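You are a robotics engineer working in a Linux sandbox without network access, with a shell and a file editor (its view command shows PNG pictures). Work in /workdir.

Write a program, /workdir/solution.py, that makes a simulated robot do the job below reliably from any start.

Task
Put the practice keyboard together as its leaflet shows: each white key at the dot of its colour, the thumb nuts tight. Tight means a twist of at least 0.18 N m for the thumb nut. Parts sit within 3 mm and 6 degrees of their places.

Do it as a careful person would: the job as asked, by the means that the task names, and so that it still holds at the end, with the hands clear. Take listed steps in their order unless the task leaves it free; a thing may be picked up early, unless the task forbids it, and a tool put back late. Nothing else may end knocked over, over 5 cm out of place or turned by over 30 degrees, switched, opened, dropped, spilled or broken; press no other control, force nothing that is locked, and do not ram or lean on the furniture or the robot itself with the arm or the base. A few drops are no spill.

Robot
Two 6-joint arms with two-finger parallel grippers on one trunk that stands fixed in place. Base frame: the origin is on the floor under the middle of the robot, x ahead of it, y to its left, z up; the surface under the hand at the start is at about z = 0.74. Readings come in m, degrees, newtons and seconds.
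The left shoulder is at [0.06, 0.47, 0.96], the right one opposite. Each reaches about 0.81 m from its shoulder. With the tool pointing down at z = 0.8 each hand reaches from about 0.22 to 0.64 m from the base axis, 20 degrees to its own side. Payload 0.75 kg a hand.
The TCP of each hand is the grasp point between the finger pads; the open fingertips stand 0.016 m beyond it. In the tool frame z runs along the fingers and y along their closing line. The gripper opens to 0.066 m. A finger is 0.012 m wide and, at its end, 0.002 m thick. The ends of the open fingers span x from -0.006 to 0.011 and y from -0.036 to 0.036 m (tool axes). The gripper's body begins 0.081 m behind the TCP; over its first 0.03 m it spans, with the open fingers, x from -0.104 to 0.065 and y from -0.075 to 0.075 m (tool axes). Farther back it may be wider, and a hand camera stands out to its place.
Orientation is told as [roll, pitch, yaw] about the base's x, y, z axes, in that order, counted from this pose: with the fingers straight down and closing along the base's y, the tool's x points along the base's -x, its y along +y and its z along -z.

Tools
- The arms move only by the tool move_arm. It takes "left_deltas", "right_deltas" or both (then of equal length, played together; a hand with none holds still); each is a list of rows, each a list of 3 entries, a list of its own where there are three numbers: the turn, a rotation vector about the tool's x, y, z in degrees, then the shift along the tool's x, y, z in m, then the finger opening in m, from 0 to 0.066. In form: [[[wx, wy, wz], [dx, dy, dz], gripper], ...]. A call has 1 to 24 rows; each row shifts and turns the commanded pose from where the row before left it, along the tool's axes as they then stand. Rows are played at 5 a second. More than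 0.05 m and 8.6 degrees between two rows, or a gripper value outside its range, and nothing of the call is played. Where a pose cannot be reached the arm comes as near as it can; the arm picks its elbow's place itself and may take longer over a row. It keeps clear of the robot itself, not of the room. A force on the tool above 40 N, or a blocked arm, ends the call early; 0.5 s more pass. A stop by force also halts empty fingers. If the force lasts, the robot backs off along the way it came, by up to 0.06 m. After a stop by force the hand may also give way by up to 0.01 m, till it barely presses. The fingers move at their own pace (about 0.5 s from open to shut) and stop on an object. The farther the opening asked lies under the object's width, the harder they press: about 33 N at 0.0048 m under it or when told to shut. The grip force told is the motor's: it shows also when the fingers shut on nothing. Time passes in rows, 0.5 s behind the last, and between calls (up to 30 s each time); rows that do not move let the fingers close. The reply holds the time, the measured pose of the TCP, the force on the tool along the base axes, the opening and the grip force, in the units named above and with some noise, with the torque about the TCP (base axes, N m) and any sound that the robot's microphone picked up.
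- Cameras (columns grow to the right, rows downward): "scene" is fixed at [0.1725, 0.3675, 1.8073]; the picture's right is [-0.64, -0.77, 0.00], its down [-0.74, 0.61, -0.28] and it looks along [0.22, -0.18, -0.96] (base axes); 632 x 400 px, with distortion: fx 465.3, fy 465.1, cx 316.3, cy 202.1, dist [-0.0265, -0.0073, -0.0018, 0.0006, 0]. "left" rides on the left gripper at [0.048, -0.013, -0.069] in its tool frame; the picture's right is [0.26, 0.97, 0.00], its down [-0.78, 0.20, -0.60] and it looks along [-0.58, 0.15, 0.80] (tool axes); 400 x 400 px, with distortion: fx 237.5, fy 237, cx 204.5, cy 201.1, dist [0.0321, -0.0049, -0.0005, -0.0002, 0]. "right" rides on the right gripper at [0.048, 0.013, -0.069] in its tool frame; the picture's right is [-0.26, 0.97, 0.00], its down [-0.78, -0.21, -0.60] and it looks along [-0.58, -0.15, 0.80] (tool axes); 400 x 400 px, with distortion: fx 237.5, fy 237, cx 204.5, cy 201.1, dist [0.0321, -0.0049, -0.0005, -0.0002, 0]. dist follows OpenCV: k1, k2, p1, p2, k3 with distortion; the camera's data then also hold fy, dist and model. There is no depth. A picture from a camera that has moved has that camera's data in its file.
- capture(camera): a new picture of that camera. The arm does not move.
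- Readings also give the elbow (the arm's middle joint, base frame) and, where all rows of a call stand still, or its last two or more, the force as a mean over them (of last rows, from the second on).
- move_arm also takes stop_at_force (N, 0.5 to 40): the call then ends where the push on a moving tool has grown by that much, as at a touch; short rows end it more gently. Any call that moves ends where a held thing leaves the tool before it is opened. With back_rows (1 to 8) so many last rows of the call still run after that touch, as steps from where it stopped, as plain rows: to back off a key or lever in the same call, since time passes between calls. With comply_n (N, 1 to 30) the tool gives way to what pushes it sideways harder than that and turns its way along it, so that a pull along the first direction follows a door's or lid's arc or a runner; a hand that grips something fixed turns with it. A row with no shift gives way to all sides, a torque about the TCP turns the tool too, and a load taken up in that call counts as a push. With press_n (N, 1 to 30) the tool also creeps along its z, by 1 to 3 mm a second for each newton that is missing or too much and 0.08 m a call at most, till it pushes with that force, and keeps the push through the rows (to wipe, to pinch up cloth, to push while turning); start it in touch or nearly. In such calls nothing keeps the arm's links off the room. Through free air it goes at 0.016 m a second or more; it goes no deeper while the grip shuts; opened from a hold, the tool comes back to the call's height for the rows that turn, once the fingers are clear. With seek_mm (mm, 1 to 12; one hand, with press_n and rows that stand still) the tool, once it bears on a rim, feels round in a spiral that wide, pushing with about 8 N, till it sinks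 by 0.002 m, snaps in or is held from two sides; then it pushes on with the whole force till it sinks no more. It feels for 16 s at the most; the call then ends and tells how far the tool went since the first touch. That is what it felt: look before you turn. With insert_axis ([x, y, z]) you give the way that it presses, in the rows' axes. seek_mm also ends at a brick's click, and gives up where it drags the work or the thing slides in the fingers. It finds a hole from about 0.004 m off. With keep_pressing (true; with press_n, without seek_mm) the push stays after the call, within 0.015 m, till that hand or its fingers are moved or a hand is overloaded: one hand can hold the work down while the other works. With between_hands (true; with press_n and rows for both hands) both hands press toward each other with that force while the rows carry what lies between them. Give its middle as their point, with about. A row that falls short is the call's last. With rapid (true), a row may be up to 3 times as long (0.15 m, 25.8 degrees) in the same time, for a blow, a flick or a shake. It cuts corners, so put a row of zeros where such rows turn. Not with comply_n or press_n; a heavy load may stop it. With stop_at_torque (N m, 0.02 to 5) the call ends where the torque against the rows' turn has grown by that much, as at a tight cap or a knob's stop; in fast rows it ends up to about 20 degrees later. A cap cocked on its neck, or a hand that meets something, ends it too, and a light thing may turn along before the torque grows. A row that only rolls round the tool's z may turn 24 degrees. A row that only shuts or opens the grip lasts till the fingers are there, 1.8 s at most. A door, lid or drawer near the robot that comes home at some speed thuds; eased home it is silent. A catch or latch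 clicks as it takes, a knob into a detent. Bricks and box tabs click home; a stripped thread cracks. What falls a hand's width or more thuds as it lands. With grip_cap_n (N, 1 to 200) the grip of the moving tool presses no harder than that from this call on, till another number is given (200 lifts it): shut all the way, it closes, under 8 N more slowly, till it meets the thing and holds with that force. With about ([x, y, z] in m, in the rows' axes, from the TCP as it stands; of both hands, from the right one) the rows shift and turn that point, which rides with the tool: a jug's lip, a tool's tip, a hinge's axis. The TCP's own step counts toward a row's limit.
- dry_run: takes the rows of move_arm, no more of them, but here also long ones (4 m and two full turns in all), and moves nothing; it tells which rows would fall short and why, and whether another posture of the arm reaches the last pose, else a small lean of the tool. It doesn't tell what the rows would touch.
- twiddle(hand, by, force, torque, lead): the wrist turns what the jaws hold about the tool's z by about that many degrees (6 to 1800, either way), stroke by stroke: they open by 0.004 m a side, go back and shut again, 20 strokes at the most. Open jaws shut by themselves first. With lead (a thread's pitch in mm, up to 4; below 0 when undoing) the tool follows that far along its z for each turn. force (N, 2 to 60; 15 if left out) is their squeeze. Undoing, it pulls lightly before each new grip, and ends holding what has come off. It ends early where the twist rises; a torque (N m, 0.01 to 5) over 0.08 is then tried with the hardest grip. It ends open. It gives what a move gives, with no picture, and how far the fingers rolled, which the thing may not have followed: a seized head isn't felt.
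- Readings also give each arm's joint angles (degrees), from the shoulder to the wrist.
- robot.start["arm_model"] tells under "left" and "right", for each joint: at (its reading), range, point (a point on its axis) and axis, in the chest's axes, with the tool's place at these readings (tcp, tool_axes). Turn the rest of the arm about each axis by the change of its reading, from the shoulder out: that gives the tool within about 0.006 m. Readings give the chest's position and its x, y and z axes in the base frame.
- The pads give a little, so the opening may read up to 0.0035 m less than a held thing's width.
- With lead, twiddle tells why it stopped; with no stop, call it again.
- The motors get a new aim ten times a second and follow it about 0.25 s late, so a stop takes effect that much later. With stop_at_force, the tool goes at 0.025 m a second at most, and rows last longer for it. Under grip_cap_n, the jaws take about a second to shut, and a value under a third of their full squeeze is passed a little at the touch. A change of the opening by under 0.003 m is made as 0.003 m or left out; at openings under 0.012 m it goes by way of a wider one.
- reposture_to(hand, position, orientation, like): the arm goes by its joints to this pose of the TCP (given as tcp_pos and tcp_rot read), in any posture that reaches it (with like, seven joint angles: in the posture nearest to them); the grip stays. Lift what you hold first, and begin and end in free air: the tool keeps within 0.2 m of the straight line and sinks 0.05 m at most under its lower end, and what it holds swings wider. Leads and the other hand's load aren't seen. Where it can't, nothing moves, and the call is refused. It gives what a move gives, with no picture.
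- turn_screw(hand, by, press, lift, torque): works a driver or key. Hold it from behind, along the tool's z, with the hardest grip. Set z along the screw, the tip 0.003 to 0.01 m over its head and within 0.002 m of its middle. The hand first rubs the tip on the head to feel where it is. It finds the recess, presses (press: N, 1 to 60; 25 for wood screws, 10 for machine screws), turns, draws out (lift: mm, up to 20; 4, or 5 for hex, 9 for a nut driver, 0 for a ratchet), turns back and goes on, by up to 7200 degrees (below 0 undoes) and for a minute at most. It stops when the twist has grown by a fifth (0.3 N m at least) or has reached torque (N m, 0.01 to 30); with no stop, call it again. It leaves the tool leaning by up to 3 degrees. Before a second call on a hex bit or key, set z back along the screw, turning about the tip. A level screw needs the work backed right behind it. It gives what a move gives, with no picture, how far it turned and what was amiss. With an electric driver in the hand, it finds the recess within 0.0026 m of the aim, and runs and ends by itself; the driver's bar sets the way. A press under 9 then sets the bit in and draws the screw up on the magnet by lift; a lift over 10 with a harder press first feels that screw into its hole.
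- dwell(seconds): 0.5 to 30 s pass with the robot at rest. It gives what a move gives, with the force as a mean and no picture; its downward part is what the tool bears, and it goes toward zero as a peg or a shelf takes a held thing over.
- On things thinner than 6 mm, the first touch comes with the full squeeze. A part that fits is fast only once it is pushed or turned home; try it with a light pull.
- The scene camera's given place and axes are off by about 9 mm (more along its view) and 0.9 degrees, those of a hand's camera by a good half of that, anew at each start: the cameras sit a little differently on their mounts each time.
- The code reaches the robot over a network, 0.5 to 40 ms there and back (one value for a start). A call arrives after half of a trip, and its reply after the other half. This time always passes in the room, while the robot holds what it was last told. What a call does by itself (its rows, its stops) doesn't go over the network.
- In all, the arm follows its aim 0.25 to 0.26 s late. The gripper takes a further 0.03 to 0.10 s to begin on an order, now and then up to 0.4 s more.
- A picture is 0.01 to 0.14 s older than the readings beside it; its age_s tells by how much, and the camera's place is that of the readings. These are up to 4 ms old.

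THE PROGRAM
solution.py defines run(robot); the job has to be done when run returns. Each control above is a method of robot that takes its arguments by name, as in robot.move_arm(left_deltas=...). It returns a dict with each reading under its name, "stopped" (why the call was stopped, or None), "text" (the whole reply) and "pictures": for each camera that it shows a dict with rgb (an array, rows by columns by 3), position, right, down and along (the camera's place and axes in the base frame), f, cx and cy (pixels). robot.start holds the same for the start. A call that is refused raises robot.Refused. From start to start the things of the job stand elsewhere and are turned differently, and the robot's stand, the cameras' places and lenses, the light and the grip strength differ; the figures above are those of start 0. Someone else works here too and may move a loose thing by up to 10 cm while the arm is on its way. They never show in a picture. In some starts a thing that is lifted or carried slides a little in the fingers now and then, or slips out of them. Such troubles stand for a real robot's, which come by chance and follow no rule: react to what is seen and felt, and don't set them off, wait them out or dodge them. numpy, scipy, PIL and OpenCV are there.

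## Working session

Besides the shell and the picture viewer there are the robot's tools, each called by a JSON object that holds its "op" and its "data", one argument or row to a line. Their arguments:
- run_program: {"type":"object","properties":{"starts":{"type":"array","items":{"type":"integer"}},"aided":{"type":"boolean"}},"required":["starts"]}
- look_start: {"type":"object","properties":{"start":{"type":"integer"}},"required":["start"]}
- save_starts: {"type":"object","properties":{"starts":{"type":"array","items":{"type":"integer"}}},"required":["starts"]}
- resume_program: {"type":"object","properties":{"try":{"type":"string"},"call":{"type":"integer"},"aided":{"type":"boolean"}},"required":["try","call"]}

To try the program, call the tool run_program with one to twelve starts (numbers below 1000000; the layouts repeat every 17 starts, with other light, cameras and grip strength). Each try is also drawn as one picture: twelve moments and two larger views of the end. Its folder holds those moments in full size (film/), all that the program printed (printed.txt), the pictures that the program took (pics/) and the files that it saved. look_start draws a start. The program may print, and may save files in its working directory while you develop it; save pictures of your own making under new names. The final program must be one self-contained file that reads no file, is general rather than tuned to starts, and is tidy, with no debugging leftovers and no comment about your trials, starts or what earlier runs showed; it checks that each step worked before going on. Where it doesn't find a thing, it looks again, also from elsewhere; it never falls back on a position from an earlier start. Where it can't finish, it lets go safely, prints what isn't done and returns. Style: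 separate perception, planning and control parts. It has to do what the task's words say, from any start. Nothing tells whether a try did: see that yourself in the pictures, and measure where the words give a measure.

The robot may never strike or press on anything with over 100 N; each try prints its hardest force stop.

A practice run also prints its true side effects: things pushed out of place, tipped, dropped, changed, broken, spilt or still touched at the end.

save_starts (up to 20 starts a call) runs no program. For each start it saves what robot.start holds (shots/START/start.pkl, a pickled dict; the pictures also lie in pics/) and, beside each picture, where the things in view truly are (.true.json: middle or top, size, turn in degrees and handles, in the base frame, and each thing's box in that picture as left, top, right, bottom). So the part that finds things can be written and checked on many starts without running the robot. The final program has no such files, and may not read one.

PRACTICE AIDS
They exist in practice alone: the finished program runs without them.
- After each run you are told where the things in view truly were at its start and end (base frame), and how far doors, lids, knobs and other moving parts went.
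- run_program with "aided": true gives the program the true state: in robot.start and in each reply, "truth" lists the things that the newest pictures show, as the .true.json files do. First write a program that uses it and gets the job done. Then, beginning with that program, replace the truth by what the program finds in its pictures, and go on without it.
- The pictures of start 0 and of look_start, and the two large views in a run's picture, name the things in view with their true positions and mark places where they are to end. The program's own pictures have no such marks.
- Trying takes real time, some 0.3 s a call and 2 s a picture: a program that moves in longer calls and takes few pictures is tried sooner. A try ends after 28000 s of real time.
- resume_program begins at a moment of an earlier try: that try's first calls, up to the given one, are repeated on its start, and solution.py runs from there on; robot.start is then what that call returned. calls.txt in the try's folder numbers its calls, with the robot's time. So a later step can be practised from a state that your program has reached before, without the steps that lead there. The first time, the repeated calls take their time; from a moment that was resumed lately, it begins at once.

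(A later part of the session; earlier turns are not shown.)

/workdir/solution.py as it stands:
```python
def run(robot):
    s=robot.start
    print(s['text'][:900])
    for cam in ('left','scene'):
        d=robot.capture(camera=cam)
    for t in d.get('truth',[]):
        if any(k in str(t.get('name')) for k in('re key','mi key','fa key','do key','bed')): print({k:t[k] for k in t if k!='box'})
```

```bash
cd /workdir; sed -n 1569,2148p old/clean_043.py
```

```text
# ======================================================================
# Planning: grasps, and which hand takes a part where
# ======================================================================

# The tool's pose in the part's frame, the width between the pads, and what speaks against it in the air and at a seat.
Grasp = collections.namedtuple("Grasp", "tool width strain awkwardness")
# What speaks against each of some grasps for one arm, and at which of a part's like poses it is best made.
Access = collections.namedtuple("Access", "arm options costs places askew", defaults=[False])
# One arm takes a part, seen as lying at `start`, and brings it to `goal`, which is its seat if `final`.
Move = collections.namedtuple("Move", "cost arm part grasp start goal final")
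# One arm turns a nut on its stud clockwise, from a first angle to a last.
Stroke = collections.namedtuple("Stroke", "cost arm grasp first last")
LEANS, NUT_LEANS = (-30, -15, 0, 12, 24, 35), (0, 10, 18, 26, 35, 43, -18, -30, -42)
# Ways (roll, aside, up) to come at a lying part: square, rolled, and also off its middle where there is little room.
PICKS = ([(0, 0, 0)], [(roll, 0, 0) for roll in range(-42, 43, 7)],
         list(itertools.product(range(-26, 27, 13), (0, 3.5, -3.5), (0, 4))))
# For each kind of long part: the places along it where it may be held, its width there and the fingertips' height.
HOLDS = {"key": ((68, 84, 136, 148, 193), 13, 8), "sharp": ((15, 36, 99, 145), 12.5, 9),
         "cheek": ((70, 88, 108, 130, 140, 161), 24.8, 25), "rail": ((30, 55, 75, 111, 147, 167, 192), 23.8, 4)}
MEETING_POINT = (400, 0, 930)


def tool_at(x, tip, lean, turn):
    """The tool with its fingertips' lowest corner at height `tip`, its wrist leaning by `lean` degrees toward -x."""
    tip += 5 * abs(math.sin(lean * DEG))
    return shift(x, 0, tip) @ turn_y(-lean * DEG) @ turn_z(turn) @ FINGERS_DOWN @ shift(-PAD_MIDDLE, 0, -FINGER[0, 0])


def nut_grasps():
    return [Grasp(shift(z=9.5) @ turn_y(-lean * DEG) @ turn_z(np.pi) @ FINGERS_DOWN @ shift(-PAD_MIDDLE, 0, -9),
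                  26, 0.0, abs(lean) / 20 + (lean < 0)) for lean in NUT_LEANS]


def upright_grasps(name):
    """Those are cheap that lie near the part's middle and let the camera see a hole."""
    shape = SHAPES[name]
    holes = ((shape.low + shape.high) / 2)[shape.material == MATERIAL["hole"], 0]
    places, width, tip = HOLDS[Part(name).kind]
    found = []
    for x, lean, side in itertools.product(places, LEANS, (1, -1)):
        ahead = side * (holes[name == "cheek":] - x) * math.cos(lean * DEG)
        awkwardness = 3 * (not ((ahead > 12) & (ahead < 44)).any()) + (side * lean - 20) ** 2 / 2500
        # A cheek that is pushed down far from its stud cocks on it.
        awkwardness += (name == "cheek") * max(0.0, abs(x - holes[1]) - 16) / 3
        found.append(Grasp(tool_at(x, tip, lean, np.pi * (side > 0)), width,
                           ((x - shape.middle[0]) / 60) ** 2, awkwardness))
    return found


def toppled_grasps(name, quarters):
    shape = SHAPES[name]
    rest, body = lying(shape, quarters), shape.high[0] - shape.low[0]
    width = body[2] if quarters % 2 else 13 if name in NOTES else body[1]
    tip = apply(rest, (0, 0, body[2] / 2))[2] - 3.5
    return [Grasp(inverse(rest) @ tool_at(shape.middle[0] + x, tip, lean, turn),
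                  width, ((x - 12) / 40) ** 2 + abs(lean) / 40, 0.0)
            for x, lean, turn in itertools.product((-15, 10, 35, 60), (-25, 0, 25), (0, np.pi))]


@functools.lru_cache(maxsize=None)
def grasps(name, quarters=0):
    """The ways to hold a part from above, when it is rolled about its length by so many quarter turns."""
    if name == "nut":
        return nut_grasps()
    return toppled_grasps(name, quarters) if quarters else upright_grasps(name)


def symmetries(name):
    """The turns that leave a part as it was."""
    if name == "nut":
        return [turn_z(angle * DEG) for angle in range(0, 360, 15)]
    return [np.eye(4)] + [end_for_end(SHAPES[name])] * (name == "rail")


def stretch(kinematics, tool, rise):
    """What speaks against a tool pose near the end of an arm's reach; infinite where it can't work there."""
    joints = kinematics.joints(tool, 2.5)
    if joints is None or kinematics.joints(backed_off(tool, rise), 0.5) is None:
        return np.inf
    # The robot keeps the hand off its trunk by its own readings.
    if tool[0, 3] < 380 and TRUNK.gaps(apply(kinematics.forward(joints), hand_points(44)[0])).min() < 12:
        return np.inf
    span = np.linalg.norm(wrist_of(tool) - kinematics.shoulder)
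    return (max(0.0, span - 540) / 22) ** 2 + span / 1000


def access(arm, options, places, things=(), floor=None, gap=3, rise=45.0):
    """An arm's access to a part, given its like poses with a penalty for each, and the things around it."""
    costs = np.zeros((len(places), len(options)))
    for (row, (place, penalty)), (column, grasp) in itertools.product(enumerate(places), enumerate(options)):
        cost = penalty + arm.mishaps[id(grasp)] / 2 + stretch(arm.kinematics, place @ grasp.tool, rise)
        if cost < np.inf:
            clear = hand_room(place @ grasp.tool, grasp.width + 2 * gap, things, floor)
            cost += np.inf if clear < -0.5 else max(0.0, 3 - clear) / 3
        costs[row, column] = cost
    return Access(arm, options, costs.min(0), [places[row][0] for row in costs.argmin(0)])


def resting_access(arm, bench, part, place, twists=PICKS[0]):
    """Access to a part that lies at a place, with the hand rolled, set aside and raised in one of some ways."""
    middle, quarters = shift(*part.shape.middle), quarter_turns(place)
    side_up = middle @ turn_x(-quarters * np.pi / 2)
    places = [(place @ turn @ side_up @ turn_x(roll * DEG) @ shift(0, aside, up) @ inverse(side_up),
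               abs(roll) / 10 + (abs(aside) + up) / 2)
              for turn in symmetries(part.name)[:1 if quarters else None] for roll, aside, up in twists]
    askew = twists is not PICKS[0]
    found = access(arm, grasps(part.name, quarters), places, bench.apart_from(part), bench.floor, 3 + askew)
    return found._replace(askew=askew)


def least_cost(start):
    return (start.costs + [grasp.strain for grasp in start.options]).min()


def picking_accesses(arms, bench, parts):
    """The arms' accesses to those of some loose parts that they can take, askew only if need be; the easiest first."""
    for twists in PICKS[:1 if parts and parts[0].kind == "nut" else None]:
        found = [(part, resting_access(arm, bench, part, part.pose, twists)) for part in parts for arm in arms]
        found = [(part, start) for part, start in found if start.costs.min() < np.inf]
        if found:
            return sorted(found, key=lambda entry: least_cost(entry[1]))
    return []


def seat_access(arm, bench, step):
    """Fingers have to stay above the white keys, so a part may have to be let go a little over its seat."""
    drop = {"cheek": 5.5, "rail": 0.0, "nut": THREAD_LENGTH}.get(step.name, 11.5)
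    rise = step.pins[0][2] - step.seat[2, 3] - drop + 15
    places = [(bench.bed.pose @ shift(z=drop) @ step.seat @ turn, 0) for turn in symmetries(step.name)]
    things = [thing for thing in bench.things if thing.name != step.name or thing in bench.fitted]
    return access(arm, grasps(step.name, 0), places, things, None, 2, rise)


def best_move(part, start, goal, final=False):
    """The cheapest grasp that suits two accesses of one arm."""
    costs = start.costs + goal.costs + [grasp.strain + final * grasp.awkwardness for grasp in start.options]
    best = costs.argmin()
    return Move(costs[best], start.arm, part, start.options[best], start.places[best], goal.places[best], final)


def cheapest(options):
    return min((option for option in options if option.cost < np.inf), key=lambda option: option.cost, default=None)


def free_places(bench, part, arms):
    """Yields poses on the mat at which a part would lie clear of everything else, first those near all these arms."""
    along = unit(bench.mat[1] - bench.mat[0])
    grid = box_skin([*zip(bench.mat.min(0), bench.mat.max(0)), (bench.level, bench.level)], 10)
    distance = np.max([np.linalg.norm((grid - arm.kinematics.shoulder)[:, :2], axis=1) for arm in arms], 0)
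    grid, distance = grid[distance < 750], distance[distance < 750]
    middle = part.shape.middle * (1, 1, 0)
    outline = box_skin([*part.shape.bounds.T[:2], (4, 4)], 14) - middle
    options = []
    for angle in math.atan2(along[1], along[0]) + np.arange(1 if part.kind == "nut" else 8) * np.pi / 4:
        points = grid[:, None] + apply(turn_z(angle), outline)
        clear = bench.inside_mat(points).min(1) + (4 if part.upright else -12)
        for thing in bench.apart_from(part):
            beyond = np.abs(apply(inverse(thing.pose), points) - thing.shape.middle) - thing.shape.size / 2
            clear = np.minimum(clear, np.linalg.norm(np.maximum(beyond, 0), axis=2).min(1))
        costs = np.maximum(distance, 500) / 30 - np.minimum(clear, 30) / 8
        options += [(costs[k], shift(*grid[k]) @ turn_z(angle)) for k in np.flatnonzero(clear > 11)]
    frames = np.array([frame for _, frame in sorted(options, key=lambda option: option[0])])
    for _ in range(120):
        if len(frames):
            yield frames[0] @ shift(*-middle)
            frames = frames[np.abs((frames - frames[0])[:, :2] * (99, 99, 0, 1)).max((1, 2)) > 25]


def best_of_first(moves, count):
    return cheapest(itertools.islice((move for move in moves if move.cost < np.inf), count))


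def setting_down(bench, part, start):
    """The move that lays a part down at any free place; None if there is none."""
    rest = lying(part.shape, quarter_turns(FINGERS_DOWN @ inverse(start.options[0].tool)))
    goals = (access(start.arm, start.options, [(place @ turn @ rest, 0) for turn in symmetries(part.name)],
                    bench.apart_from(part), bench.floor)
             for place in free_places(bench, part, [start.arm]))
    return best_of_first((best_move(part, start, goal) for goal in goals), 4)


def unloading_move(arm, bench):
    """The move that gets rid of what a hand holds: to a free place, or else back to where it came from."""
    taken = arm.errand
    move = setting_down(bench, arm.held, Access(arm, [taken.grasp], np.zeros(1), [taken.start]))
    return move or taken._replace(goal=taken.start)


def relays(bench, part, start, seats):
    """Yields moves that lay a part down where an arm can take it on to its seat. A nut may stand on the rail."""
    ledges = [thing.pose @ shift(x, 0, RAIL_HEIGHT)
              for thing in bench.fitted if thing.kind == "rail" for x in (90, 132)]
    for place in itertools.chain(ledges, free_places(bench, part, [seat.arm for seat in seats])):
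        rests = {seat.arm: resting_access(seat.arm, bench, part, place) for seat in seats}
        move = best_move(part, start, rests[start.arm])
        onward = min(best_move(part, rests[seat.arm], seat, True).cost for seat in seats)
        yield move._replace(cost=move.cost + onward + 1 + (place[2, 3] - bench.level) / 40)


def fitting_move(arms, bench, step, parts):
    """The move that brings one of some parts to the step's seat, or else to a place from which one can; or None."""
    seats = [seat_access(arm, bench, step) for arm in arms]
    starts = picking_accesses(arms, bench, [part for part in parts if part.upright])
    moves = [best_move(part, start, seats[arms.index(start.arm)], True) for part, start in starts if not start.askew]
    if starts and all(move.cost > 5 for move in moves) and min(seat.costs.min() for seat in seats) < np.inf:
        moves += filter(None, [best_of_first(relays(bench, *starts[0], seats), 8)])
    return cheapest(moves)


def hands_apart(one, other):
    """The least distance between two hands that hold one part, with their fingers a little open."""
    points = [apply(grasp.tool, hand_points(round(grasp.width + 20))[0]) for grasp in (one, other)]
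    return KDTree(points[0]).query(points[1])[0].min()


def offers(part, start):
    """Moves that hold a part out to the other hand, the best first. A toppled one is rolled half way on."""
    now, side, moves = quarter_turns(part.pose), np.sign(start.arm.kinematics.shoulder[1]), []
    for facing in [np.pi * (now * side < 0)] if now else [np.pi / 2, -np.pi / 2]:
        roll = turn_x((now - np.sign(now) / 2) * np.pi / 2)
        meeting = shift(*MEETING_POINT) @ turn_z(facing) @ roll @ shift(*-part.shape.middle)
        costs = start.costs + access(start.arm, start.options, [(meeting, 0)]).costs
        moves += [Move(cost + grasp.strain - side * wrist_of(meeting @ grasp.tool)[1] / 40,
                       start.arm, part, grasp, place, meeting, False)
                  for cost, grasp, place in zip(costs, start.options, start.places) if cost < np.inf]
    return sorted(moves, key=lambda move: move.cost)


def passing_moves(arms, bench, step, parts):
    """Two moves by which a part goes from hand to hand, to be rolled toward upright or come within reach; or None."""
    seat_cost = {arm: seat_access(arm, bench, step).costs.min() for arm in arms}
    for part, start in picking_accesses(arms, bench, parts):
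        taker, now = arms[start.arm is arms[0]], quarter_turns(part.pose)
        side = np.sign(taker.kinematics.shoulder[1])
        for offer in offers(part, start)[:4] if now or seat_cost[taker] < seat_cost[start.arm] else ():
            options = [grasp for grasp in grasps(part.name, now - int(np.sign(now)))
                       if side * wrist_of(offer.goal @ grasp.tool)[1] > 110 and hands_apart(offer.grasp, grasp) > 24]
            onward = options and setting_down(bench, part, access(taker, options, [(offer.goal, 0)]))
            if onward:
                return offer, onward
    return None


def tumbles(arm, bench, nut):
    """Yields moves that take an overturned nut, best by its rim, and set it down nearer to upright."""
    axis, others, knurl = nut.pose[:3, 2], bench.apart_from(nut), (0, 0, 8.7)
    bearings = math.atan2(axis[1], axis[0]) + np.arange(0, 360, 15) * DEG
    places = [place @ turn_z(angle * DEG) for place in itertools.islice(free_places(bench, nut, [arm]), 0, 12, 3)
              for angle in range(0, 360, 45)]
    for lean in NUT_LEANS:
        tools = [shift(*apply(nut.pose, knurl)) @ turn_z(bearing) @ tool_at(0, -3.8, lean, np.pi)
                 for bearing in bearings]
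        options = [Grasp(inverse(nut.pose) @ tool, 26, 8 * abs(tool[:3, 1] @ axis), 0.0) for tool in tools]
        start = access(arm, options, [(nut.pose, 0)], others, bench.floor)
        costs = start.costs + [grasp.strain for grasp in options]
        for index in np.argsort(costs)[:2] if costs.min() < np.inf else ():
            held = [Part("nut", tool_at(0, 0, new_lean, np.pi) @ inverse(options[index].tool))
                    for new_lean in NUT_LEANS]
            goals = [(place @ shift(*-part.middle[:2], 0.5 - part.lowest) @ part.pose,
< truncated lines 260-299 >
...20 + (lean < 0), 0.0)
                   for roll, lean, turn in itertools.product((0, 16, -16), (-34, -24, -12, 0, 14, 32), (0, np.pi))]
        moves = []
        for arm in arms:
            first, *later = [access(arm, options, [(stage, 0)], others, bench.floor, 0) for stage in stages]
            moves.append(best_move(part, first, later[-1]._replace(costs=sum(stage.costs for stage in later))))
        if move := cheapest(moves):
            ease = min(resting_access(arm, bench, part, pushed.pose, PICKS[1][::2]).costs.min() for arm in arms)
            yield move._replace(cost=move.cost + 2 * min(ease, 8) - unit(part.middle - bench.bed.middle) @ spot[:3, 0])


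def shoving_move(arms, bench, parts):
    return cheapest(move for part in parts for move in shoves(arms, bench, part))


def next_moves(arms, bench, step):
    """What to do next for a step: one move and None, or two moves with a change of hands between them.

    What lies on the step's seat or on top of other things is taken first.
    """
    parts, seated = bench.named(step.name), Part(step.name, bench.bed.pose @ step.seat)
    move = clearing_move(arms, bench, [seated], 3)
    for choice in filter(None, ([part for part in parts if bench.perched(part)], parts)):
        if not move:
            move = fitting_move(arms, bench, step, choice)
            if step.name == "nut":
                move = move or cheapest(move for nut in choice if not nut.upright
                                        for arm in arms for move in tumbles(arm, bench, nut))
            elif (not move or move.cost > 12) and (passing := passing_moves(arms, bench, step, choice)):
                return passing
    return move or clearing_move(arms, bench, [seated] + parts, 16), None


def strokes(arm, bench, step, grasp):
    """Yields the strokes of up to half a turn that an arm can give a nut on its stud with one grasp."""
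    things, run = [thing for thing in bench.things if thing.kind != "nut"], []
    for angle in np.arange(552, 0, -8) * DEG:
        tool = bench.bed.pose @ step.seat @ turn_z(angle) @ grasp.tool
        joints, cost = arm.kinematics.joints(tool), stretch(arm.kinematics, tool, 28)
        if cost == np.inf or hand_room(tool, grasp.width + 14, things) < 0 or joints[4] < 22 * DEG:
            run = []
            continue
        run = (run[-23:] if run and np.abs(joints - run[-1][1]).max() < 20 * DEG else []) + [(angle, joints, cost)]
        if len(run) > 5:
            _, postures, costs = map(np.array, zip(*run))
            straightness = max(0.0, 34 - postures[:, 2].min() / DEG) / 4
            yield Stroke(60 / len(run) + costs.mean() / 2 + straightness + grasp.awkwardness,
                         arm, grasp, run[0][0], angle)


def best_stroke(arms, bench, step):
    return cheapest(stroke for arm in arms for grasp in grasps("nut", 0) for stroke in strokes(arm, bench, step, grasp))


# ======================================================================
# Control: moving a soft, sticky arm precisely
# ======================================================================

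class Servo:
    """Keeps track of the aim that an arm's motors follow, and learns how far the joints lag behind it."""

    # Each joint's usual lag in degrees: by the arm's weight, by friction, and by friction under that weight.
    USUAL = np.array([(0, 0.16, 0), (-1.51, 0.33, 0.85), (-0.26, 0.36, 0),
                      (-0.39, 0.14, 0), (-0.16, 0.2, 0), (0, 0.18, 0)])
    SCATTER = np.array([0.07, 0.22, 0.35, 0.14, 0.28, 0.19])
    AIM_SPREAD = np.array([8, 8, 8, DEG, DEG, DEG])

    def __init__(self, kinematics, joints):
        self.kinematics, self.weights = kinematics, self.USUAL.copy()
        self.doubt = np.diag(np.r_[np.zeros(6), 0.05 + 0.1 * np.abs(self.USUAL).ravel()] ** 2)
        self.aim, self.pivot, self.surprised = None, None, False
        self.restart(kinematics.forward(joints))

    def restart(self, aim):
        """Takes the aim to be about at this pose."""
        self.aim, self.pivot = aim, shift(*aim[:3, 3])
        self.doubt = block_diag(np.diag(self.AIM_SPREAD ** 2), self.doubt[6:, 6:])

    def rows(self, start, end):
        """Turns and shifts, as finely as the robot takes them, that bring the aim from one posture to another."""
        twist = to_twist(inverse(self.aim) @ self.kinematics.forward(end))
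        if np.linalg.norm(twist[:3]) > 49 or np.linalg.norm(twist[3:]) > 8.4 * DEG:
            return self.rows(start, (start + end) / 2) + self.rows((start + end) / 2, end)
        way, turn = twist[:3].round(1), (twist[3:] / DEG).round(1)
        self.aim = rigid(self.aim @ from_twist(np.r_[way, turn * DEG]))
        return [[turn.tolist(), (way / 1000).tolist()]]

    def _nudged(self, joints):
        return [self.kinematics.forward(joints + nudge) for nudge in 1e-3 * np.eye(6)]

    def _causes(self, joints, step):
        heights = [apply(tool, (0, 0, -100))[2] for tool in [self.kinematics.forward(joints)] + self._nudged(joints)]
        levers = (heights[0] - heights[1:]) / (1, 0.5, 0.3, 0.1, 0.1, 1)
        way = np.clip(step / (0.05 * DEG), -1, 1)
        return np.column_stack([levers, way, way * np.abs(levers)])

    def lead(self, joints, step):
        """How far ahead of the joints the aim has to be for them to make a step."""
        return (self._causes(joints, step) * self.weights).sum(1) * DEG

    def learn(self, joints, step, miss):
        """A Kalman update of the aim and of the lags, from how far a free move fell short of some joint angles."""
        back = inverse(self.kinematics.forward(joints)) @ self.pivot
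        jacobian = np.column_stack([to_twist(inverse(self.pivot) @ tool @ back) for tool in self._nudged(joints)]) * 1e3
        design = np.hstack([np.linalg.pinv(jacobian) / DEG, block_diag(*self._causes(joints, step))])
        spread = design @ self.doubt @ design.T + np.diag(self.SCATTER ** 2)
        self.surprised = miss @ np.linalg.solve(spread, miss) > 45 * DEG ** 2
        if not self.surprised:
            gain = np.linalg.solve(spread, design @ self.doubt).T
            change = gain @ miss / DEG
            self.doubt -= gain @ spread @ gain.T
            self.doubt[:6, :6] += np.diag((self.AIM_SPREAD / 100) ** 2)
            self.weights += change[6:].reshape(self.weights.shape)
            self.aim = self.pivot @ from_twist(-change[:6]) @ inverse(self.pivot) @ self.aim


class Arm:
    """Moves one arm by its joints, leading each by as much as its friction holds it back."""

    def __init__(self, robot, side):
        self.robot, self.side = robot, side
        self.kinematics = Kinematics(robot.start["arm_model"][side], robot.start["chest position"])
        self.correction = np.eye(4)
        self.opening = self.last_opening = WIDE_OPEN
        self._read(robot.start)
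        self.command, self.servo = self.joints.copy(), Servo(self.kinematics, self.joints)
        camera = View.told_pose(robot.start["pictures"][side])
        self.kinematics.told_mount = inverse(self.kinematics.forward(self.joints)) @ camera
        cast = View(robot.start["pictures"][side], self.kinematics, self.joints, None).finger_colour()
        self.gain = np.float32((1, 1, 0.96) / cast)
        self.held, self.hold, self.errand = None, None, None
        self.mishaps = collections.Counter()

    def _read(self, reply):
        self.reply = reply
        rotation = Rotation.from_euler("xyz", reply[self.side + "_tcp_rot"], degrees=True).as_matrix()
        told = pose(rotation, 1000 * np.array(reply[self.side + "_tcp_pos"])) @ FINGERS_DOWN
        coarse = np.delete(reply[self.side + "_joint angles"], 2) * self.kinematics.signs * DEG
        fine = self.kinematics.backward(told)
        self.joints = fine if fine is not None and np.abs(fine - coarse).max() < DEG else coarse
        self.width = 1000 * reply[self.side + "_grip_width"]

    @property
    def tool(self):
        return self.correction @ self.kinematics.tool(self.joints)

    @property
    def holding(self):
        return self.held is not None and self.width > 6

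    @property
    def twist(self):
        """The torque in N m against a clockwise roll of the hand, with the wrist's own friction."""
        return -np.dot(self.reply[self.side + "_wrist_torque"], self.kinematics.forward(self.joints)[:3, 2])

    def solve(self, tool):
        return self.kinematics.joints(inverse(self.correction) @ tool)

    def _send(self, commands):
        moves = [] if commands and self.opening == self.last_opening else [[[0, 0, 0], [0, 0, 0]]]
        for command in commands:
            moves += self.servo.rows(self.command, command)
            self.command = command
        rows, self.last_opening = [move + [self.opening / 1000] for move in moves], self.opening
        for first in range(0, len(rows), 24):
            self._read(self.robot.move_arm(**{self.side + "_deltas": rows[first:first + 24]}))
            if self.reply["stopped"] or "out of reach" in self.reply["text"]:
                self.command = self.joints.copy()
                self.servo.restart(self.kinematics.forward(self.joints))
                return False
        return True

    def follow(self, path, touching=False):
        """Goes through joint readings, one a row. Returns whether nothing stopped it."""
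        steps = np.diff([self.joints, *path], axis=0)
        leads = np.array([self.servo.lead(joints, step) for joints, step in zip(path, steps)])
        if not self._send([self.joints + leads[0]] + list(path + leads)):
            return False
        if not touching:
            self.servo.learn(path[-1], steps[-1], wrap(path[-1] - self.joints))
        return True

    def steer(self, tools, touching=False):
        """Goes through tool poses, one a row, but more slowly where the elbow has far to go."""
        path = [self.solve(tool) for tool in tools]
        if any(joints is None for joints in path) or np.abs(np.diff([self.joints, *path], axis=0)).max() > 40 * DEG:
            return False
        legs = [np.linspace(a, b, 2 + int(abs(b - a)[2] / (4 * DEG)))[1:] for a, b in zip([self.joints, *path], path)]
        return self.follow(list(np.concatenate(legs)), touching)

    def sweep(self, *stations):
        """Goes smoothly through stations in joint space."""
        path = np.concatenate([np.linspace(a, b, 12) for a, b in zip([self.joints, *stations], stations)])
        tools = [self.kinematics.forward(joints) for joints in path]
        twists = np.array([to_twist(inverse(a) @ b) for a, b in zip(tools, tools[1:])])
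        rows = np.max([np.linalg.norm(twists[:, :3], axis=1) / 36, np.linalg.norm(twists[:, 3:], axis=1) / (7.5 * DEG),
                       np.abs(np.diff(path[:, 2])) / (10 * DEG)], 0)
        progress = np.r_[0, np.cumsum(rows + 1e-9)]
        pace = np.cumsum(np.r_[0.4, np.ones(int(progress[-1])), 0.5, 0.15])
        marks = pace / pace[-1] * progress[-1]
        arrived = self.follow(list(np.column_stack([np.interp(marks, progress, column) for column in path.T])))
        if self.servo.surprised:
            self.servo.restart(self.servo.aim)
        return arrived

    def glide(self, tool, step=12.0, touching=False):
        """Goes straight to a tool pose, in rows of about `step` mm that get shorter toward the end."""
        start = self.tool
        twist = to_twist(inverse(start) @ tool)
        count = int(max(np.linalg.norm(twist[:3]) / step, np.linalg.norm(twist[3:]) / (4 * DEG)) * 1.4) + 1
        return self.steer([blend(start, tool, 1 - (1 - k / count) ** 1.6) for k in range(1, count + 1)], touching)

    def miss(self, tool):
        """The way from the fingertips to where they would be at this tool pose."""
        return apply(tool, (0, 0, FINGER_TIP)) - apply(self.tool, (0, 0, FINGER_TIP))

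    @property
    def scatter(self):
        """By about how many mm the hand's height is a matter of chance; the more, the straighter the elbow."""
        return np.interp(self.joints[2] / DEG, (34, 60), (3.6, 1.0))

    def held_up(self, tool):
        """Whether the hand stands so much higher than a tool pose that something must be in its way."""
        return self.miss(tool)[2] < -2 - 1.5 * self.scatter

    def near(self, tool, sideways, times=1.0):
        return np.linalg.norm(self.miss(tool) / (sideways, sideways, 1.5 + self.scatter / 2)) < times

    def settle(self, tool, sideways, step=8.0):
        """Goes to a tool pose, and tries again if it comes to rest too far off. Returns whether it is about there."""
        for _ in range(3):
            if not self.glide(tool, step) or self.miss(tool)[2] < -9:
                return False
            if self.near(tool, sideways):
                break
        return self.near(tool, sideways, 2.5)

    def descend(self, tool, height):
        """Goes down to a tool pose from a height over it in short steps, but stops where something bears the hand."""
        for up in np.arange(height, -1, -7):
            if not self.glide(shift(z=up) @ tool, 4 + 8 * (up == height), True) or self.held_up(shift(z=up + 3) @ tool):
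                break

    def lift(self, height, step=12.0):
        """Goes straight up, and in toward the shoulder where the reach ends."""
        start = self.tool
        straight = next((up for up in np.arange(height, 0, -5) if self.solve(shift(z=up) @ start) is not None), 0)
        if straight > 0:
            self.glide(shift(z=straight) @ start, step)
        if straight < height:
            self.sweep(raised(self.kinematics, self.joints, height - straight))

    def grip(self, opening):
        self.opening = float(np.clip(opening, 0, WIDE_OPEN))
        self._send([])

    def travel(self, joints, ceiling):
        """Goes to a far posture, over everything that is lower than the ceiling."""
        load = apply(self.hold, self.held.shape.corners) if self.held else np.zeros((0, 3))
        self.correction = np.eye(4)
        return self.sweep(*way_over(self.kinematics, self.joints, joints, load, ceiling))

    def picture(self):
        """A new view of this hand's camera. If the arm has crept on since its last move, it is read anew first."""
        picture = self.robot.capture(camera=self.side)["pictures"][self.side]
        expected = self.kinematics.forward(self.joints) @ self.kinematics.told_mount
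        if np.linalg.norm((View.told_pose(picture) - expected)[:3, 3]) > 4:
            self._send([])
            picture = self.robot.capture(camera=self.side)["pictures"][self.side]
        view = View(picture, self.kinematics, self.joints, self.gain)
        view.pose = self.correction @ view.pose
        view.hide_fingers(self.width)
        return view

    def trust(self, view):
        """Takes the hand to be where the fit of its newest view says."""
        self.correction = view.pose @ inverse(self.kinematics.camera(view.joints))

    @property
    def parked(self):
        return self.kinematics.backward(shift(330, 0.9 * self.kinematics.shoulder[1], 1010) @ FINGERS_DOWN)
```

```bash
cd /workdir; cp old/clean_043.py solution.py; ls src; grep -n "fitted\|\.tight\|STEPS" src/*.py; sed -n '/^class Bench/,/^def /p' src/*.py
```

```text
00_head.py
10_space.py
15_looks.py
20_shapes.py
22_kit.py
30_kinematics.py
32_hand.py
40_fit.py
45_find.py
46_stray.py
48_bench.py
50_plan.py
55_grasp.py
70_arm.py
75_look.py
80_skills.py
85_screw.py
90_run.py
src/22_kit.py:110:STEPS = ([key_step(note, y, 114.25) for note, y in NOTE_Y.items()]
src/45_find.py:369:    """Puts the bed, with all that is fitted on it, where a view shows it. Returns whether the view does."""
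src/45_find.py:370:    things, told, found = [bench.bed] + bench.fitted, view.pose, []
src/45_find.py:388:    things, found = [bench.bed] + bench.fitted, []
src/48_bench.py:6:        self.bed, self.loose, self.fitted = None, [], []
src/48_bench.py:7:        self.mat, self.tight, self.turns = None, [], collections.Counter()
src/48_bench.py:16:        return [self.bed] * bool(self.bed) + self.fitted + self.loose
src/48_bench.py:22:        """Copies of the fitted parts that can serve as landmarks, and the play that each of them has on its pins."""
src/48_bench.py:23:        copies = [Part(part.name, part.pose) for part in self.fitted]
src/48_bench.py:27:        """The freedom of the bed to have slid by about a distance, with what is fitted on it and with these riders."""
src/48_bench.py:28:        return resting([self.bed] + self.fitted + riders, distance, distance / 3, lift=1e-3, tilt=1e-4)
src/48_bench.py:34:        names = [step.name for step in STEPS]
src/48_bench.py:35:        for part in self.fitted + self.loose:
src/48_bench.py:44:    def take_as_fitted(self, part, step):
src/48_bench.py:47:        self.fitted.append(part)
src/55_grasp.py:132:    things = [thing for thing in bench.things if thing.name != step.name or thing in bench.fitted]
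src/55_grasp.py:194:              for thing in bench.fitted if thing.kind == "rail" for x in (90, 132)]
src/75_look.py:135:                trace_view(view, [self.bench.bed] + self.bench.fitted, "check_bed %s %s" % (found, brief(self.bench.bed.pose)))
src/75_look.py:161:        """The fitted parts that a view of the bed does not show in their seats."""
src/75_look.py:163:        for part in bench.fitted:
src/75_look.py:234:                            [] if stand_ins else bench.fitted, (5, 3), 6 if stand_ins else 4)
src/75_look.py:236:        trace_view(view, [bench.bed, part] + (stand_ins or bench.fitted), "bed %.2f all %.2f %d load %.2f %s" % (support[bench.bed].share, *found[:2], support[part].rating, (camera.moved / [1, 1, 1, DEG, DEG, DEG]).round(1)))
src/75_look.py:270:        support = fit_edges([view], [bench.bed] + bench.fitted, freedoms, reaches=(9, 5, 3), spacing=6)
src/75_look.py:271:        trace_view(view, [bench.bed] + bench.fitted, "nut %.2f all %.2f %s" % (support[nut].share, pooled(support.values()).share, brief(inverse(self.bench.bed.pose) @ nut.pose)))
src/90_run.py:22:        slack_nuts = [step for part, step in zip(bench.fitted, STEPS) if part.kind == "nut" and part not in bench.tight]
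src/90_run.py:23:        return [("tighten", step) for step in slack_nuts] + [("fit", step) for step in STEPS[len(bench.fitted):]]
src/90_run.py:40:                bench.take_as_fitted(part, step)
src/90_run.py:59:        bench.take_as_fitted(move.part, step)
src/90_run.py:70:        nut = next(part for part, its_step in zip(self.bench.fitted, STEPS) if its_step is step)
src/90_run.py:71:        Screwing(self.lookout, nut, step).tighten()
src/90_run.py:72:        self.bench.tight.append(nut)
src/90_run.py:79:        if bench.fitted and bench.fitted[-1] not in bench.tight and bench.fitted[-1] in self.lookout.astray(view):
src/90_run.py:80:            bench.loose.append(bench.fitted.pop())
src/90_run.py:111:            action = self.fit if verb == "fit" else self.tighten
class Bench:
    """What is known about the things on the table."""

    def __init__(self):
        self.bed, self.loose, self.fitted = None, [], []
        self.mat, self.tight, self.turns = None, [], collections.Counter()

    @property
    def level(self):
        """The height of the mat."""
        return self.bed.pose[2, 3] if self.bed else TABLE + MAT_THICKNESS

    @property
    def things(self):
        return [self.bed] * bool(self.bed) + self.fitted + self.loose

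    def apart_from(self, *parts):
        return [thing for thing in self.things if thing not in parts]

    def stand_ins(self):
        """Copies of the fitted parts that can serve as landmarks, and the play that each of them has on its pins."""
        copies = [Part(part.name, part.pose) for part in self.fitted]
        return copies, [resting([copy], 0.7, 0.4, lift=0.3, tilt=0.4) for copy in copies]

    def sliding(self, riders, distance):
        """The freedom of the bed to have slid by about a distance, with what is fitted on it and with these riders."""
        return resting([self.bed] + self.fitted + riders, distance, distance / 3, lift=1e-3, tilt=1e-4)

    def named(self, name):
        return [part for part in self.loose if part.name == name]

    def missing(self):
        names = [step.name for step in STEPS]
        for part in self.fitted + self.loose:
            names.remove(part.name)
        return names

    def admit(self, part):
        """Takes in a part that was found, if one of its name is missing and nothing else is in its place."""
        if part.name in self.missing() and not any(other is part or overlap(part, other) for other in self.things):
            self.loose.append(part)

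    def take_as_fitted(self, part, step):
        part.pose = self.bed.pose @ step.seat @ shift(z=THREAD_LENGTH * (part.kind == "nut"))
        self.loose.remove(part)
        self.fitted.append(part)

    def outline_mat(self, views):
        """Finds the mat's four corners."""
        top = TopView(views, self.level, self.things)
        blue = cv2.morphologyEx(np.uint8(top.odds["mat"] > 0.5), cv2.MORPH_OPEN, np.ones((4, 4), np.uint8))
        covered = blue.copy()
        for thing in self.things:
            cells = (apply(thing.pose, thing.shape.corners)[:, 1::-1] - top.CORNER[::-1]) / top.CELL
            cv2.polylines(covered, [cv2.convexHull(np.int32(cells))], True, 1, 12)
        labels = cv2.connectedComponents(covered)[1]
        corner = np.int32((apply(self.bed.pose, self.bed.shape.corners[0])[:2] - top.CORNER) / top.CELL)
        cells = np.argwhere((labels == labels[tuple(corner)]) & (blue > 0))
        bed_corners = apply(self.bed.pose, self.bed.shape.corners)[:, :2]
        points = cells * top.CELL + top.CORNER if len(cells) > 999 else bed_corners
        self.mat = cv2.boxPoints(cv2.minAreaRect(np.float32(points)))

    def inside_mat(self, points):
        """How far points lie inside the mat's edge."""
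        inward = unit(self.mat.mean(0) - (self.mat + np.roll(self.mat, 1, 0)) / 2)
        return (points[..., :2] @ inward.T - (self.mat * inward).sum(1)).min(-1)

    def floor(self, points):
        """The height of the mat, with its rim, or of the bare table at some points."""
        return self.level - MAT_THICKNESS * (self.inside_mat(points) < -8)

    def perched(self, part):
        """Whether a loose part lies on or leans against something else."""
        flat = apply(lying(part.shape, quarter_turns(part.pose)), part.shape.middle)[2]
        return part.middle[2] > self.level + flat + 7

    def on_offer(self, places):
        """How believable it is, from 0 to 1, that a part has its middle at these places."""
        outside = np.maximum(-self.inside_mat(places), 0)
        return np.where((outside < 190) & (places[:, 0] > 190), 1 - outside / 700, 0)


# ======================================================================
# Planning: room to move, and places to look from
# ======================================================================

TRUNK = Shape([box("anything", (100, 166), (-800, 800), (700, 866))])
HIGH_ENOUGH = 108.0
PIN_ROWS = np.array([(x, y, top - down) for x, top in ((BALANCE_X, BALANCE_TOP), (GUIDE_X, GUIDE_TOP))
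                     for y in np.linspace(PIN_Y[0], PIN_Y[-1], 45) for down in (1, 8)])


def vantages(kinematics, target, level, distances):
```

```bash
cd /workdir; sed -n 1075,1447p old/clean_043.py
```

```text
def rate_aloft(view, part, tool):
    """Fits and rates a part that the other hand holds up; where that leaves a doubt, also from beside it."""
    start, rated = part.pose, []
    for along, aside in itertools.product((0, 6, -6), (0, 4, -4, 8, -8)):
        part.pose = start @ shift(along, aside)
        rated.append((rate([view], part, [], (8, 5, 3), Freedom([part], tool, (3, 3, 3, 0.8, 2, 0.8))), part.pose))
        if rated[-1][0] > SURE:
            break
    rating, part.pose = max(rated, key=lambda entry: entry[0])
    return rating


def identify(views, names, frame, others):
    """Which of these like things lies at a level frame, and how: flat, on its side or propped up. (rating, part)"""
    sample = Part("re" if names[0] in NOTES and len(names) > 1 else names[0], frame)
    views, rated, middle = clearest_views(views, sample, 3), [(0.0, None)], shift(*sample.shape.middle)
    sides = {"nut": (2,), "cheek": (1,), "rail": (1,)}.get(sample.kind, (1, -1, 2))
    level = [shift(y=aside) for aside in (0, 4, -4)] + [lying(sample.shape, quarters) for quarters in sides]
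    propped = [shift(z=4) @ middle @ turn_x(roll * DEG) @ inverse(middle)
               for roll in (0, 18, -18) if sample.kind != "nut"]
    for start, flat in [(start, True) for start in level] + [(start, False) for start in propped] if views else ():
        part = Part(sample.name, frame @ start)
        if rate(views, part, others, (9, 5), resting([part], 15, 6, *((1.5, 0.1) if flat else (9, 4)))) < 0.25:
            continue
        turns = [np.eye(4)] + [end_for_end(part.shape)] * (part.kind == "cheek")
        variants = [Part(name, part.pose @ turn) for name in names for turn in turns]
        variants.sort(key=lambda variant: -colour_agreement(views, variant, []))
        for variant in variants[:3 if quarter_turns(start) else 1]:
            if flat:
                lowered = Part(variant.name, shift(z=frame[2, 3] - variant.lowest) @ variant.pose)
                rated.append((rate(views, lowered, others, (5, 3), resting([lowered], 8, 4)), lowered))
            freedom = resting([variant], 8, 4, *((3, 0.6) if flat else (6, 3)))
            rated.append((rate(views, variant, others, (5, 3), freedom) - 0.04, variant))
        if max(rating for rating, _ in rated) > SURE:
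            break
    rating, part = max(rated, key=lambda entry: entry[0])
    return rate_along(views, part, others) if 0.3 < rating < SURE else rating, part


def overlap(part, other):
    """Whether two things would fill the same room."""
    spine = part.shape.middle * (1, 0, 0.7) + np.linspace(-0.45, 0.45, 20)[:, None] * (part.shape.size[0], 0, 0)
    return (other.shape.gaps(apply(inverse(other.pose) @ part.pose, spine)) < 1.5).mean() > 0.2


def find_parts(views, bench):
    """Adds to the bench those of its missing parts that the views show lying on the mat or the table."""
    top = TopView(views, bench.level + 16, bench.things) if bench.missing() else None
    for kind in ("key", "sharp", "cheek", "rail", "nut"):
        def wanted():
            return [name for name in bench.missing() if Part(name).kind == kind]

        matches = [match for marks in MARKS[kind] if wanted()
                   for match in top.match(marks, 2 * len(wanted()) + 3, bench.on_offer)]
        doubtful = []
        for _, frame in sorted(matches, key=lambda match: -match[0]):
            if wanted():
                frame = shift(z=bench.floor(Part(wanted()[0], frame).middle)) @ frame
                if not any(overlap(Part(wanted()[0], frame), other) for other in bench.things):
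                    rating, part = identify(views, list(dict.fromkeys(wanted())), frame, bench.things)
                    if rating > SURE:
                        bench.admit(part)
                    elif rating > LIKELY[kind]:
                        doubtful.append((rating, part))
        for _, part in sorted(doubtful, key=lambda entry: -entry[0]):
            bench.admit(part)


def likely_slides(view, things):
    """The slides over the table by which these things, moving together, would best explain a view's colours."""
    pixels = np.indices((32, 32)).reshape(2, -1).T / 32 * view.free.shape[::-1]
    distance, shade, *_, material = first_hits(view, things, pixels)
    surface = np.array([SURFACES.index(name) if name in SURFACES else 0 for name in LOOKS])[material]
    keep = (surface > 0) & (shade < 0.5)
    points = view.pose[:3, 3] + view.rays(pixels)[keep] * distance[keep, None]
    odds, middle, found = surface_odds(view), shift(*things[0].middle), []
    offsets = box_skin(((-126, 126), (-126, 126), (0, 0)), 7)
    for angle in range(-35, 36, 5):
        turn = middle @ turn_z(angle * DEG) @ inverse(middle)
        spots = view.project(apply(turn, points) + offsets[:, None])
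        shown = view.shows(spots)
        u, v = np.rint(spots).astype(int).transpose(2, 0, 1) * shown
        scores = np.where(shown, odds[v, u, surface[keep]], 0.35).sum(1)
        found.append((scores.max(), shift(*offsets[scores.argmax()]) @ turn))
    return [slide for _, slide in sorted(found, key=lambda entry: -entry[0])[:3]]


def follow_bed(view, bench):
    """Puts the bed, with all that is fitted on it, where a view shows it. Returns whether the view does."""
    things, told, found = [bench.bed] + bench.fitted, view.pose, []
    for slide in likely_slides(view, things) + [np.eye(4)]:
        view.pose = inverse(slide) @ told
        found.append((lock(view, things, 10, 4), told @ inverse(view.pose) @ bench.bed.pose))
        if found[-1][0] > LOCKED:
            break
    (share, seen), view.pose = max(found, key=lambda entry: entry[0]), told
    if share < 0.53:
        return False
    slide = shift(*seen[:2, 3], bench.level) @ turn_z(heading(seen)) @ inverse(bench.bed.pose)
    for thing in things:
        thing.pose = rigid(slide @ thing.pose)
    fit_edges([view], things, [slack(view), bench.sliding([], 5)], spacing=7)
    return True


def close_in(view, bench, load=()):
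    """Sets the place of a close view, with its hand's load, by the bed, which may have been nudged by some mm."""
    things, found = [bench.bed] + bench.fitted, []
    bodies = things + [view, *load]
    believed = [body.pose for body in bodies]
    for nudge in ((0, 0), (0, 7), (0, -7), (0, 13), (0, -13), (5, 3), (-5, -3), (5, -3), (-5, 3), (9, 6), (-9, -6)):
        slide = shift(*believed[0][:3, :2] @ nudge)
        for body, place in zip(bodies, believed):
            body.pose = slide @ place if body in things else place
        support = fit_edges([view], things, [slack(view, load), bench.sliding([], 1.5)], load, (12, 6, 3), 7)
        found.append((pooled(support.values()).share - np.hypot(*nudge) / 300, [body.pose for body in bodies]))
        if found[-1][0] > 0.8:
            break
    for body, place in zip(bodies, max(found, key=lambda entry: entry[0])[1]):
        body.pose = place


def misfit(part, seat):
    """How far a part's middle is from where it would be in a seat. The play of a hole along the part counts less."""
    middle = shift(*part.shape.middle)
    return np.linalg.norm((inverse(seat @ middle) @ part.pose @ middle)[:3, 3] * (0.6, 1, 1))


def in_seat(part, seat):
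    """Whether a part is in a seat, the right way round; a nut only has to be on its thread."""
    lifts = np.arange(THREAD_LENGTH + 1) if part.kind == "nut" else [0]
    return any(misfit(part, seat @ shift(z=lift) @ turn) < 2.8 and np.abs((seat @ turn - part.pose)[:3, :3]).max() < 0.2
               for turn in symmetries(part.name) for lift in lifts)


# ======================================================================
# Perception: parts that have fallen on or against other things
# ======================================================================

# The height of each kind of part's centre line, and the stretches (materials, span in x) that this line runs through.
SPINES = {"key": (9, [(("white",), (0, 44)), (("white", "maple"), (44, 105)), (("maple",), (105, 210))]),
          "sharp": (9, [(("black",), (0, 58)), (("maple",), (58, 164))]),
          "cheek": (18, [(("walnut",), (0, 210))]), "rail": (8, [(("red",), (0, 222))]),
          "nut": (8, [(("brass", "white"), (-12, 12))])}


def novelty(view, bench):
    """For every other pixel: how much better each of SURFACES explains it than what should be there, and its depth."""
    odds = surface_odds(view)[::2, ::2]
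    size, odds = odds.shape[:2], odds.reshape(-1, len(SURFACES))
    pixels = 2.0 * np.indices(size)[::-1].reshape(2, -1).T
    distance, _, body, *_, material = first_hits(view, bench.things, pixels)
    rays, eye = view.rays(pixels), view.pose[:3, 3]
    to_mat = (bench.level - eye[2]) / np.minimum(rays[:, 2], -1e-3)
    material[(body < 0) & (bench.inside_mat(eye + rays * to_mat[:, None]) > 4)] = MATERIAL["mat"]
    surface = np.array([SURFACES.index(name) if name in SURFACES else 0 for name in LOOKS])[material]
    dark = np.array([look[0] < 4.6 for look in LOOKS.values()])[material]
    in_shadow = 0.6 * dark * odds[:, SURFACES.index("black")]
    explained = np.where(surface, odds[np.arange(len(odds)), surface] + in_shadow, 0.7)
    gain = np.log((odds + 0.15) / (0.75 * explained[:, None] + 0.4)) * view.free[::2, ::2].reshape(-1, 1)
    return np.float32(np.c_[gain, np.minimum(distance, to_mat + 15)].reshape(*size, -1))


class Novelties:
    """The space over the mat in cells: for each of SURFACES, how much the views speak for a new thing of it there."""

    CELL, PACE = 4.0, 8.0

    def __init__(self, views, bench):
        self.corner = np.r_[bench.mat.min(0) - 60, bench.level - 4]
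        counts = np.int32(np.r_[np.ptp(bench.mat, axis=0) + 120, 100] / self.CELL)
        total, in_sight = np.zeros((*counts, len(SURFACES)), np.float32), np.zeros(counts, bool)
        floor = np.indices((*counts[:2], 1))[..., 0].transpose(1, 2, 0) * self.CELL + self.corner
        for view in views:
            gains = novelty(view, bench)
            for layer in range(counts[2]):
                points = floor + UP * layer * self.CELL
                seen = cv2.remap(gains, np.float32(view.project(points) / 2), None, cv2.INTER_NEAREST)
                in_front = np.linalg.norm(points - view.pose[:3, 3], axis=2) < seen[..., -1] + 3
                total[:, :, layer] += seen[..., :-1] * in_front[..., None]
                in_sight[:, :, layer] |= in_front
        total[~in_sight] = -1.5
        self.gains = {name: np.pad(total[1:-1, 1:-1, 1:-1, index], 1, constant_values=-2)
                      for index, name in enumerate(SURFACES)}

    @staticmethod
    def seeds(layer, size):
        """The cells round which a layer of gains is highest."""
        strength = ndimage.uniform_filter(layer, size)
        cells = np.argwhere((strength == ndimage.maximum_filter(strength, 3)) & (strength > 1 / size))
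        return cells[np.argsort(-strength[tuple(cells.T)])[:50]] - 0.5

    def match(self, kind, count):
        """The poses, but for their roll, at which the centre line of a kind of part explains most."""
        height, stretches = SPINES[kind]
        marks = np.arange(stretches[0][1][0] + self.PACE / 2, stretches[-1][1][1], self.PACE)
        along = np.arange(1 - len(marks), len(marks)) * self.PACE
        turns = np.array([turn_z(angle * DEG) @ turn_y(pitch * DEG)
                          for angle in range(0, 360, 4) for pitch in range(-32, 33, 4)])
        turns = np.eye(4)[None] if kind == "nut" else turns
        layers = [np.max([self.gains[name] for name in names], 0) for names, _ in stretches]
        windows = [np.float32((along[:, None] + marks > x[0]) & (along[:, None] + marks <= x[1])) for _, x in stretches]
        if kind == "nut":
            seeds = self.seeds(layers[0], 4)
        else:
            seeds = np.vstack([self.seeds(self.gains[name], 2) for name in {names[0] for names, _ in stretches}])
        found = []
        for seed in seeds:
            cells = np.rint(seed + turns[:, None, :3, 0] * along[:, None] / self.CELL).astype(int)
            cells = np.ravel_multi_index(tuple(cells.transpose(2, 0, 1)), layers[0].shape, mode="clip")
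            scores = sum(layer.ravel()[cells] @ window for layer, window in zip(layers, windows))
            turn, mark = np.unravel_index(scores.argmax(), scores.shape)
            frame = shift(*self.corner + seed * self.CELL) @ turns[turn] @ shift(-marks[mark], 0, -height)
            found.append((scores.max() / len(marks), frame))
        best = []
        for score, frame in sorted(found, key=lambda entry: -entry[0]):
            ends = [(marks[0], 0, height), (marks[-1], 0, height)]
            if score > 0.3 and all(np.abs(apply(frame, ends) - apply(other, ends)).max() > 14 for other in best):
                best.append(frame)
        return best[:count]


def rolled(part, rolls):
    """Copies of a part, rolled about its centre line by so many degrees; a nut is rolled every way."""
    line = shift(z=SPINES[part.kind][0])
    return [Part(part.name, part.pose @ line @ turn_z(bearing * DEG) @ turn_x(roll * DEG) @ inverse(line))
            for roll in rolls for bearing in (range(0, 180, 30) if part.kind == "nut" and roll % 180 else [0])]


def buried(part, others):
    """The share of a part's outline that lies deep inside other things or the table."""
    points = apply(part.pose, (part.shape.edge_point[::9] - (0, 0, 9)) * (1, 0.5, 0.5) + (0, 0, 9))
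    inside = [other.shape.gaps(apply(inverse(other.pose), points)) < 0 for other in others]
    return np.any(inside + [points[:, 2] < TABLE - 4], 0).mean()


def identify_stray(views, name, frames, others):
    """How a part lies whose centre line is about as in one of these frames. (rating, part)"""
    all_round = (0, 30, -30, 60, -60, 90, -90, 135, -135, 180)
    stages = [((0, 90, -90, 180), (14, 8, 4)), (all_round, (8, 5, 3)), ((0, 12, -12), (5, 3))]
    rated, best = [], [Part(name, frame) for frame in frames]
    for rolls, reaches in stages[name == "nut":]:
        for part in [copy for part in best for copy in rolled(part, rolls)]:
            clear = clearest_views(views, part, 3)
            freedom = resting([part], 6, 4, lift=6, tilt=4)
            rating = rate(clear, part, others, reaches, freedom) if len(clear) > 1 else 0.0
            rated.append((rating * (1 - buried(part, others)) ** 3, part))
        rated.sort(key=lambda entry: -entry[0])
        best = [part for _, part in rated[:2]]
    return rated[0] if rated else (0.0, None)


def find_strays(views, bench):
    """Adds to the bench those of its missing parts that the views show anywhere over the mat.

    Returns the places at which there seems to be one, but not surely.
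    """
    space, hints = None, []
    for name in bench.missing():
        space, kind = space or Novelties(views, bench), Part(name).kind
        frames = space.match(kind, 3 if kind == "nut" else 6)
        rating, part = identify_stray(views, name, frames, bench.things)
        if rating > LIKELY_ASTRAY[kind]:
            bench.admit(part)
            space = None
        if frames and rating < SURE:
            hints.append((part if rating > 0.3 else Part(name, frames[0])).middle)
    return hints


def review(views, bench):
    """Checks the loose parts that the views should show, and looks for those that are gone. Returns places of doubt."""
    doubtful = []
    for part in list(bench.loose):
        clear = clearest_views(views, part, 2, least=0.4)
        rating = rate_along(clear, part, bench.apart_from(part)) if clear else 1.0
        if rating < SURE:
            bench.loose.remove(part)
            doubtful += [part] * int(rating > (LIKELY_ASTRAY if bench.perched(part) else LIKELY)[part.kind])
    find_parts(views, bench)
    for part in doubtful:
        if not bench.perched(part):
            bench.admit(part)
    hints = find_strays(views, bench)
    for part in doubtful:
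        bench.admit(part)
    for part in bench.named("cheek"):
        turned_round(clearest_views(views, part, 3, least=0.4), part, bench.apart_from(part))
    return hints


class Bench:
    """What is known about the things on the table."""

    def __init__(self):
        self.bed, self.loose, self.fitted = None, [], []
        self.mat, self.tight, self.turns = None, [], collections.Counter()

    @property
    def level(self):
        """The height of the mat."""
        return self.bed.pose[2, 3] if self.bed else TABLE + MAT_THICKNESS

    @property
    def things(self):
        return [self.bed] * bool(self.bed) + self.fitted + self.loose

    def apart_from(self, *parts):
        return [thing for thing in self.things if thing not in parts]

    def stand_ins(self):
        """Copies of the fitted parts that can serve as landmarks, and the play that each of them has on its pins."""
        copies = [Part(part.name, part.pose) for part in self.fitted]
        return copies, [resting([copy], 0.7, 0.4, lift=0.3, tilt=0.4) for copy in copies]

    def sliding(self, riders, distance):
        """The freedom of the bed to have slid by about a distance, with what is fitted on it and with these riders."""
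        return resting([self.bed] + self.fitted + riders, distance, distance / 3, lift=1e-3, tilt=1e-4)

    def named(self, name):
        return [part for part in self.loose if part.name == name]

    def missing(self):
        names = [step.name for step in STEPS]
        for part in self.fitted + self.loose:
            names.remove(part.name)
        return names

    def admit(self, part):
        """Takes in a part that was found, if one of its name is missing and nothing else is in its place."""
        if part.name in self.missing() and not any(other is part or overlap(part, other) for other in self.things):
            self.loose.append(part)

    def take_as_fitted(self, part, step):
        part.pose = self.bed.pose @ step.seat @ shift(z=THREAD_LENGTH * (part.kind == "nut"))
        self.loose.remove(part)
        self.fitted.append(part)

    def outline_mat(self, views):
        """Finds the mat's four corners."""
        top = TopView(views, self.level, self.things)
        blue = cv2.morphologyEx(np.uint8(top.odds["mat"] > 0.5), cv2.MORPH_OPEN, np.ones((4, 4), np.uint8))
        covered = blue.copy()
        for thing in self.things:
            cells = (apply(thing.pose, thing.shape.corners)[:, 1::-1] - top.CORNER[::-1]) / top.CELL
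            cv2.polylines(covered, [cv2.convexHull(np.int32(cells))], True, 1, 12)
        labels = cv2.connectedComponents(covered)[1]
        corner = np.int32((apply(self.bed.pose, self.bed.shape.corners[0])[:2] - top.CORNER) / top.CELL)
        cells = np.argwhere((labels == labels[tuple(corner)]) & (blue > 0))
        bed_corners = apply(self.bed.pose, self.bed.shape.corners)[:, :2]
        points = cells * top.CELL + top.CORNER if len(cells) > 999 else bed_corners
        self.mat = cv2.boxPoints(cv2.minAreaRect(np.float32(points)))

    def inside_mat(self, points):
        """How far points lie inside the mat's edge."""
        inward = unit(self.mat.mean(0) - (self.mat + np.roll(self.mat, 1, 0)) / 2)
        return (points[..., :2] @ inward.T - (self.mat * inward).sum(1)).min(-1)

    def floor(self, points):
        """The height of the mat, with its rim, or of the bare table at some points."""
        return self.level - MAT_THICKNESS * (self.inside_mat(points) < -8)

    def perched(self, part):
        """Whether a loose part lies on or leans against something else."""
        flat = apply(lying(part.shape, quarter_turns(part.pose)), part.shape.middle)[2]
        return part.middle[2] > self.level + flat + 7

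    def on_offer(self, places):
        """How believable it is, from 0 to 1, that a part has its middle at these places."""
        outside = np.maximum(-self.inside_mat(places), 0)
        return np.where((outside < 190) & (places[:, 0] > 190), 1 - outside / 700, 0)
```

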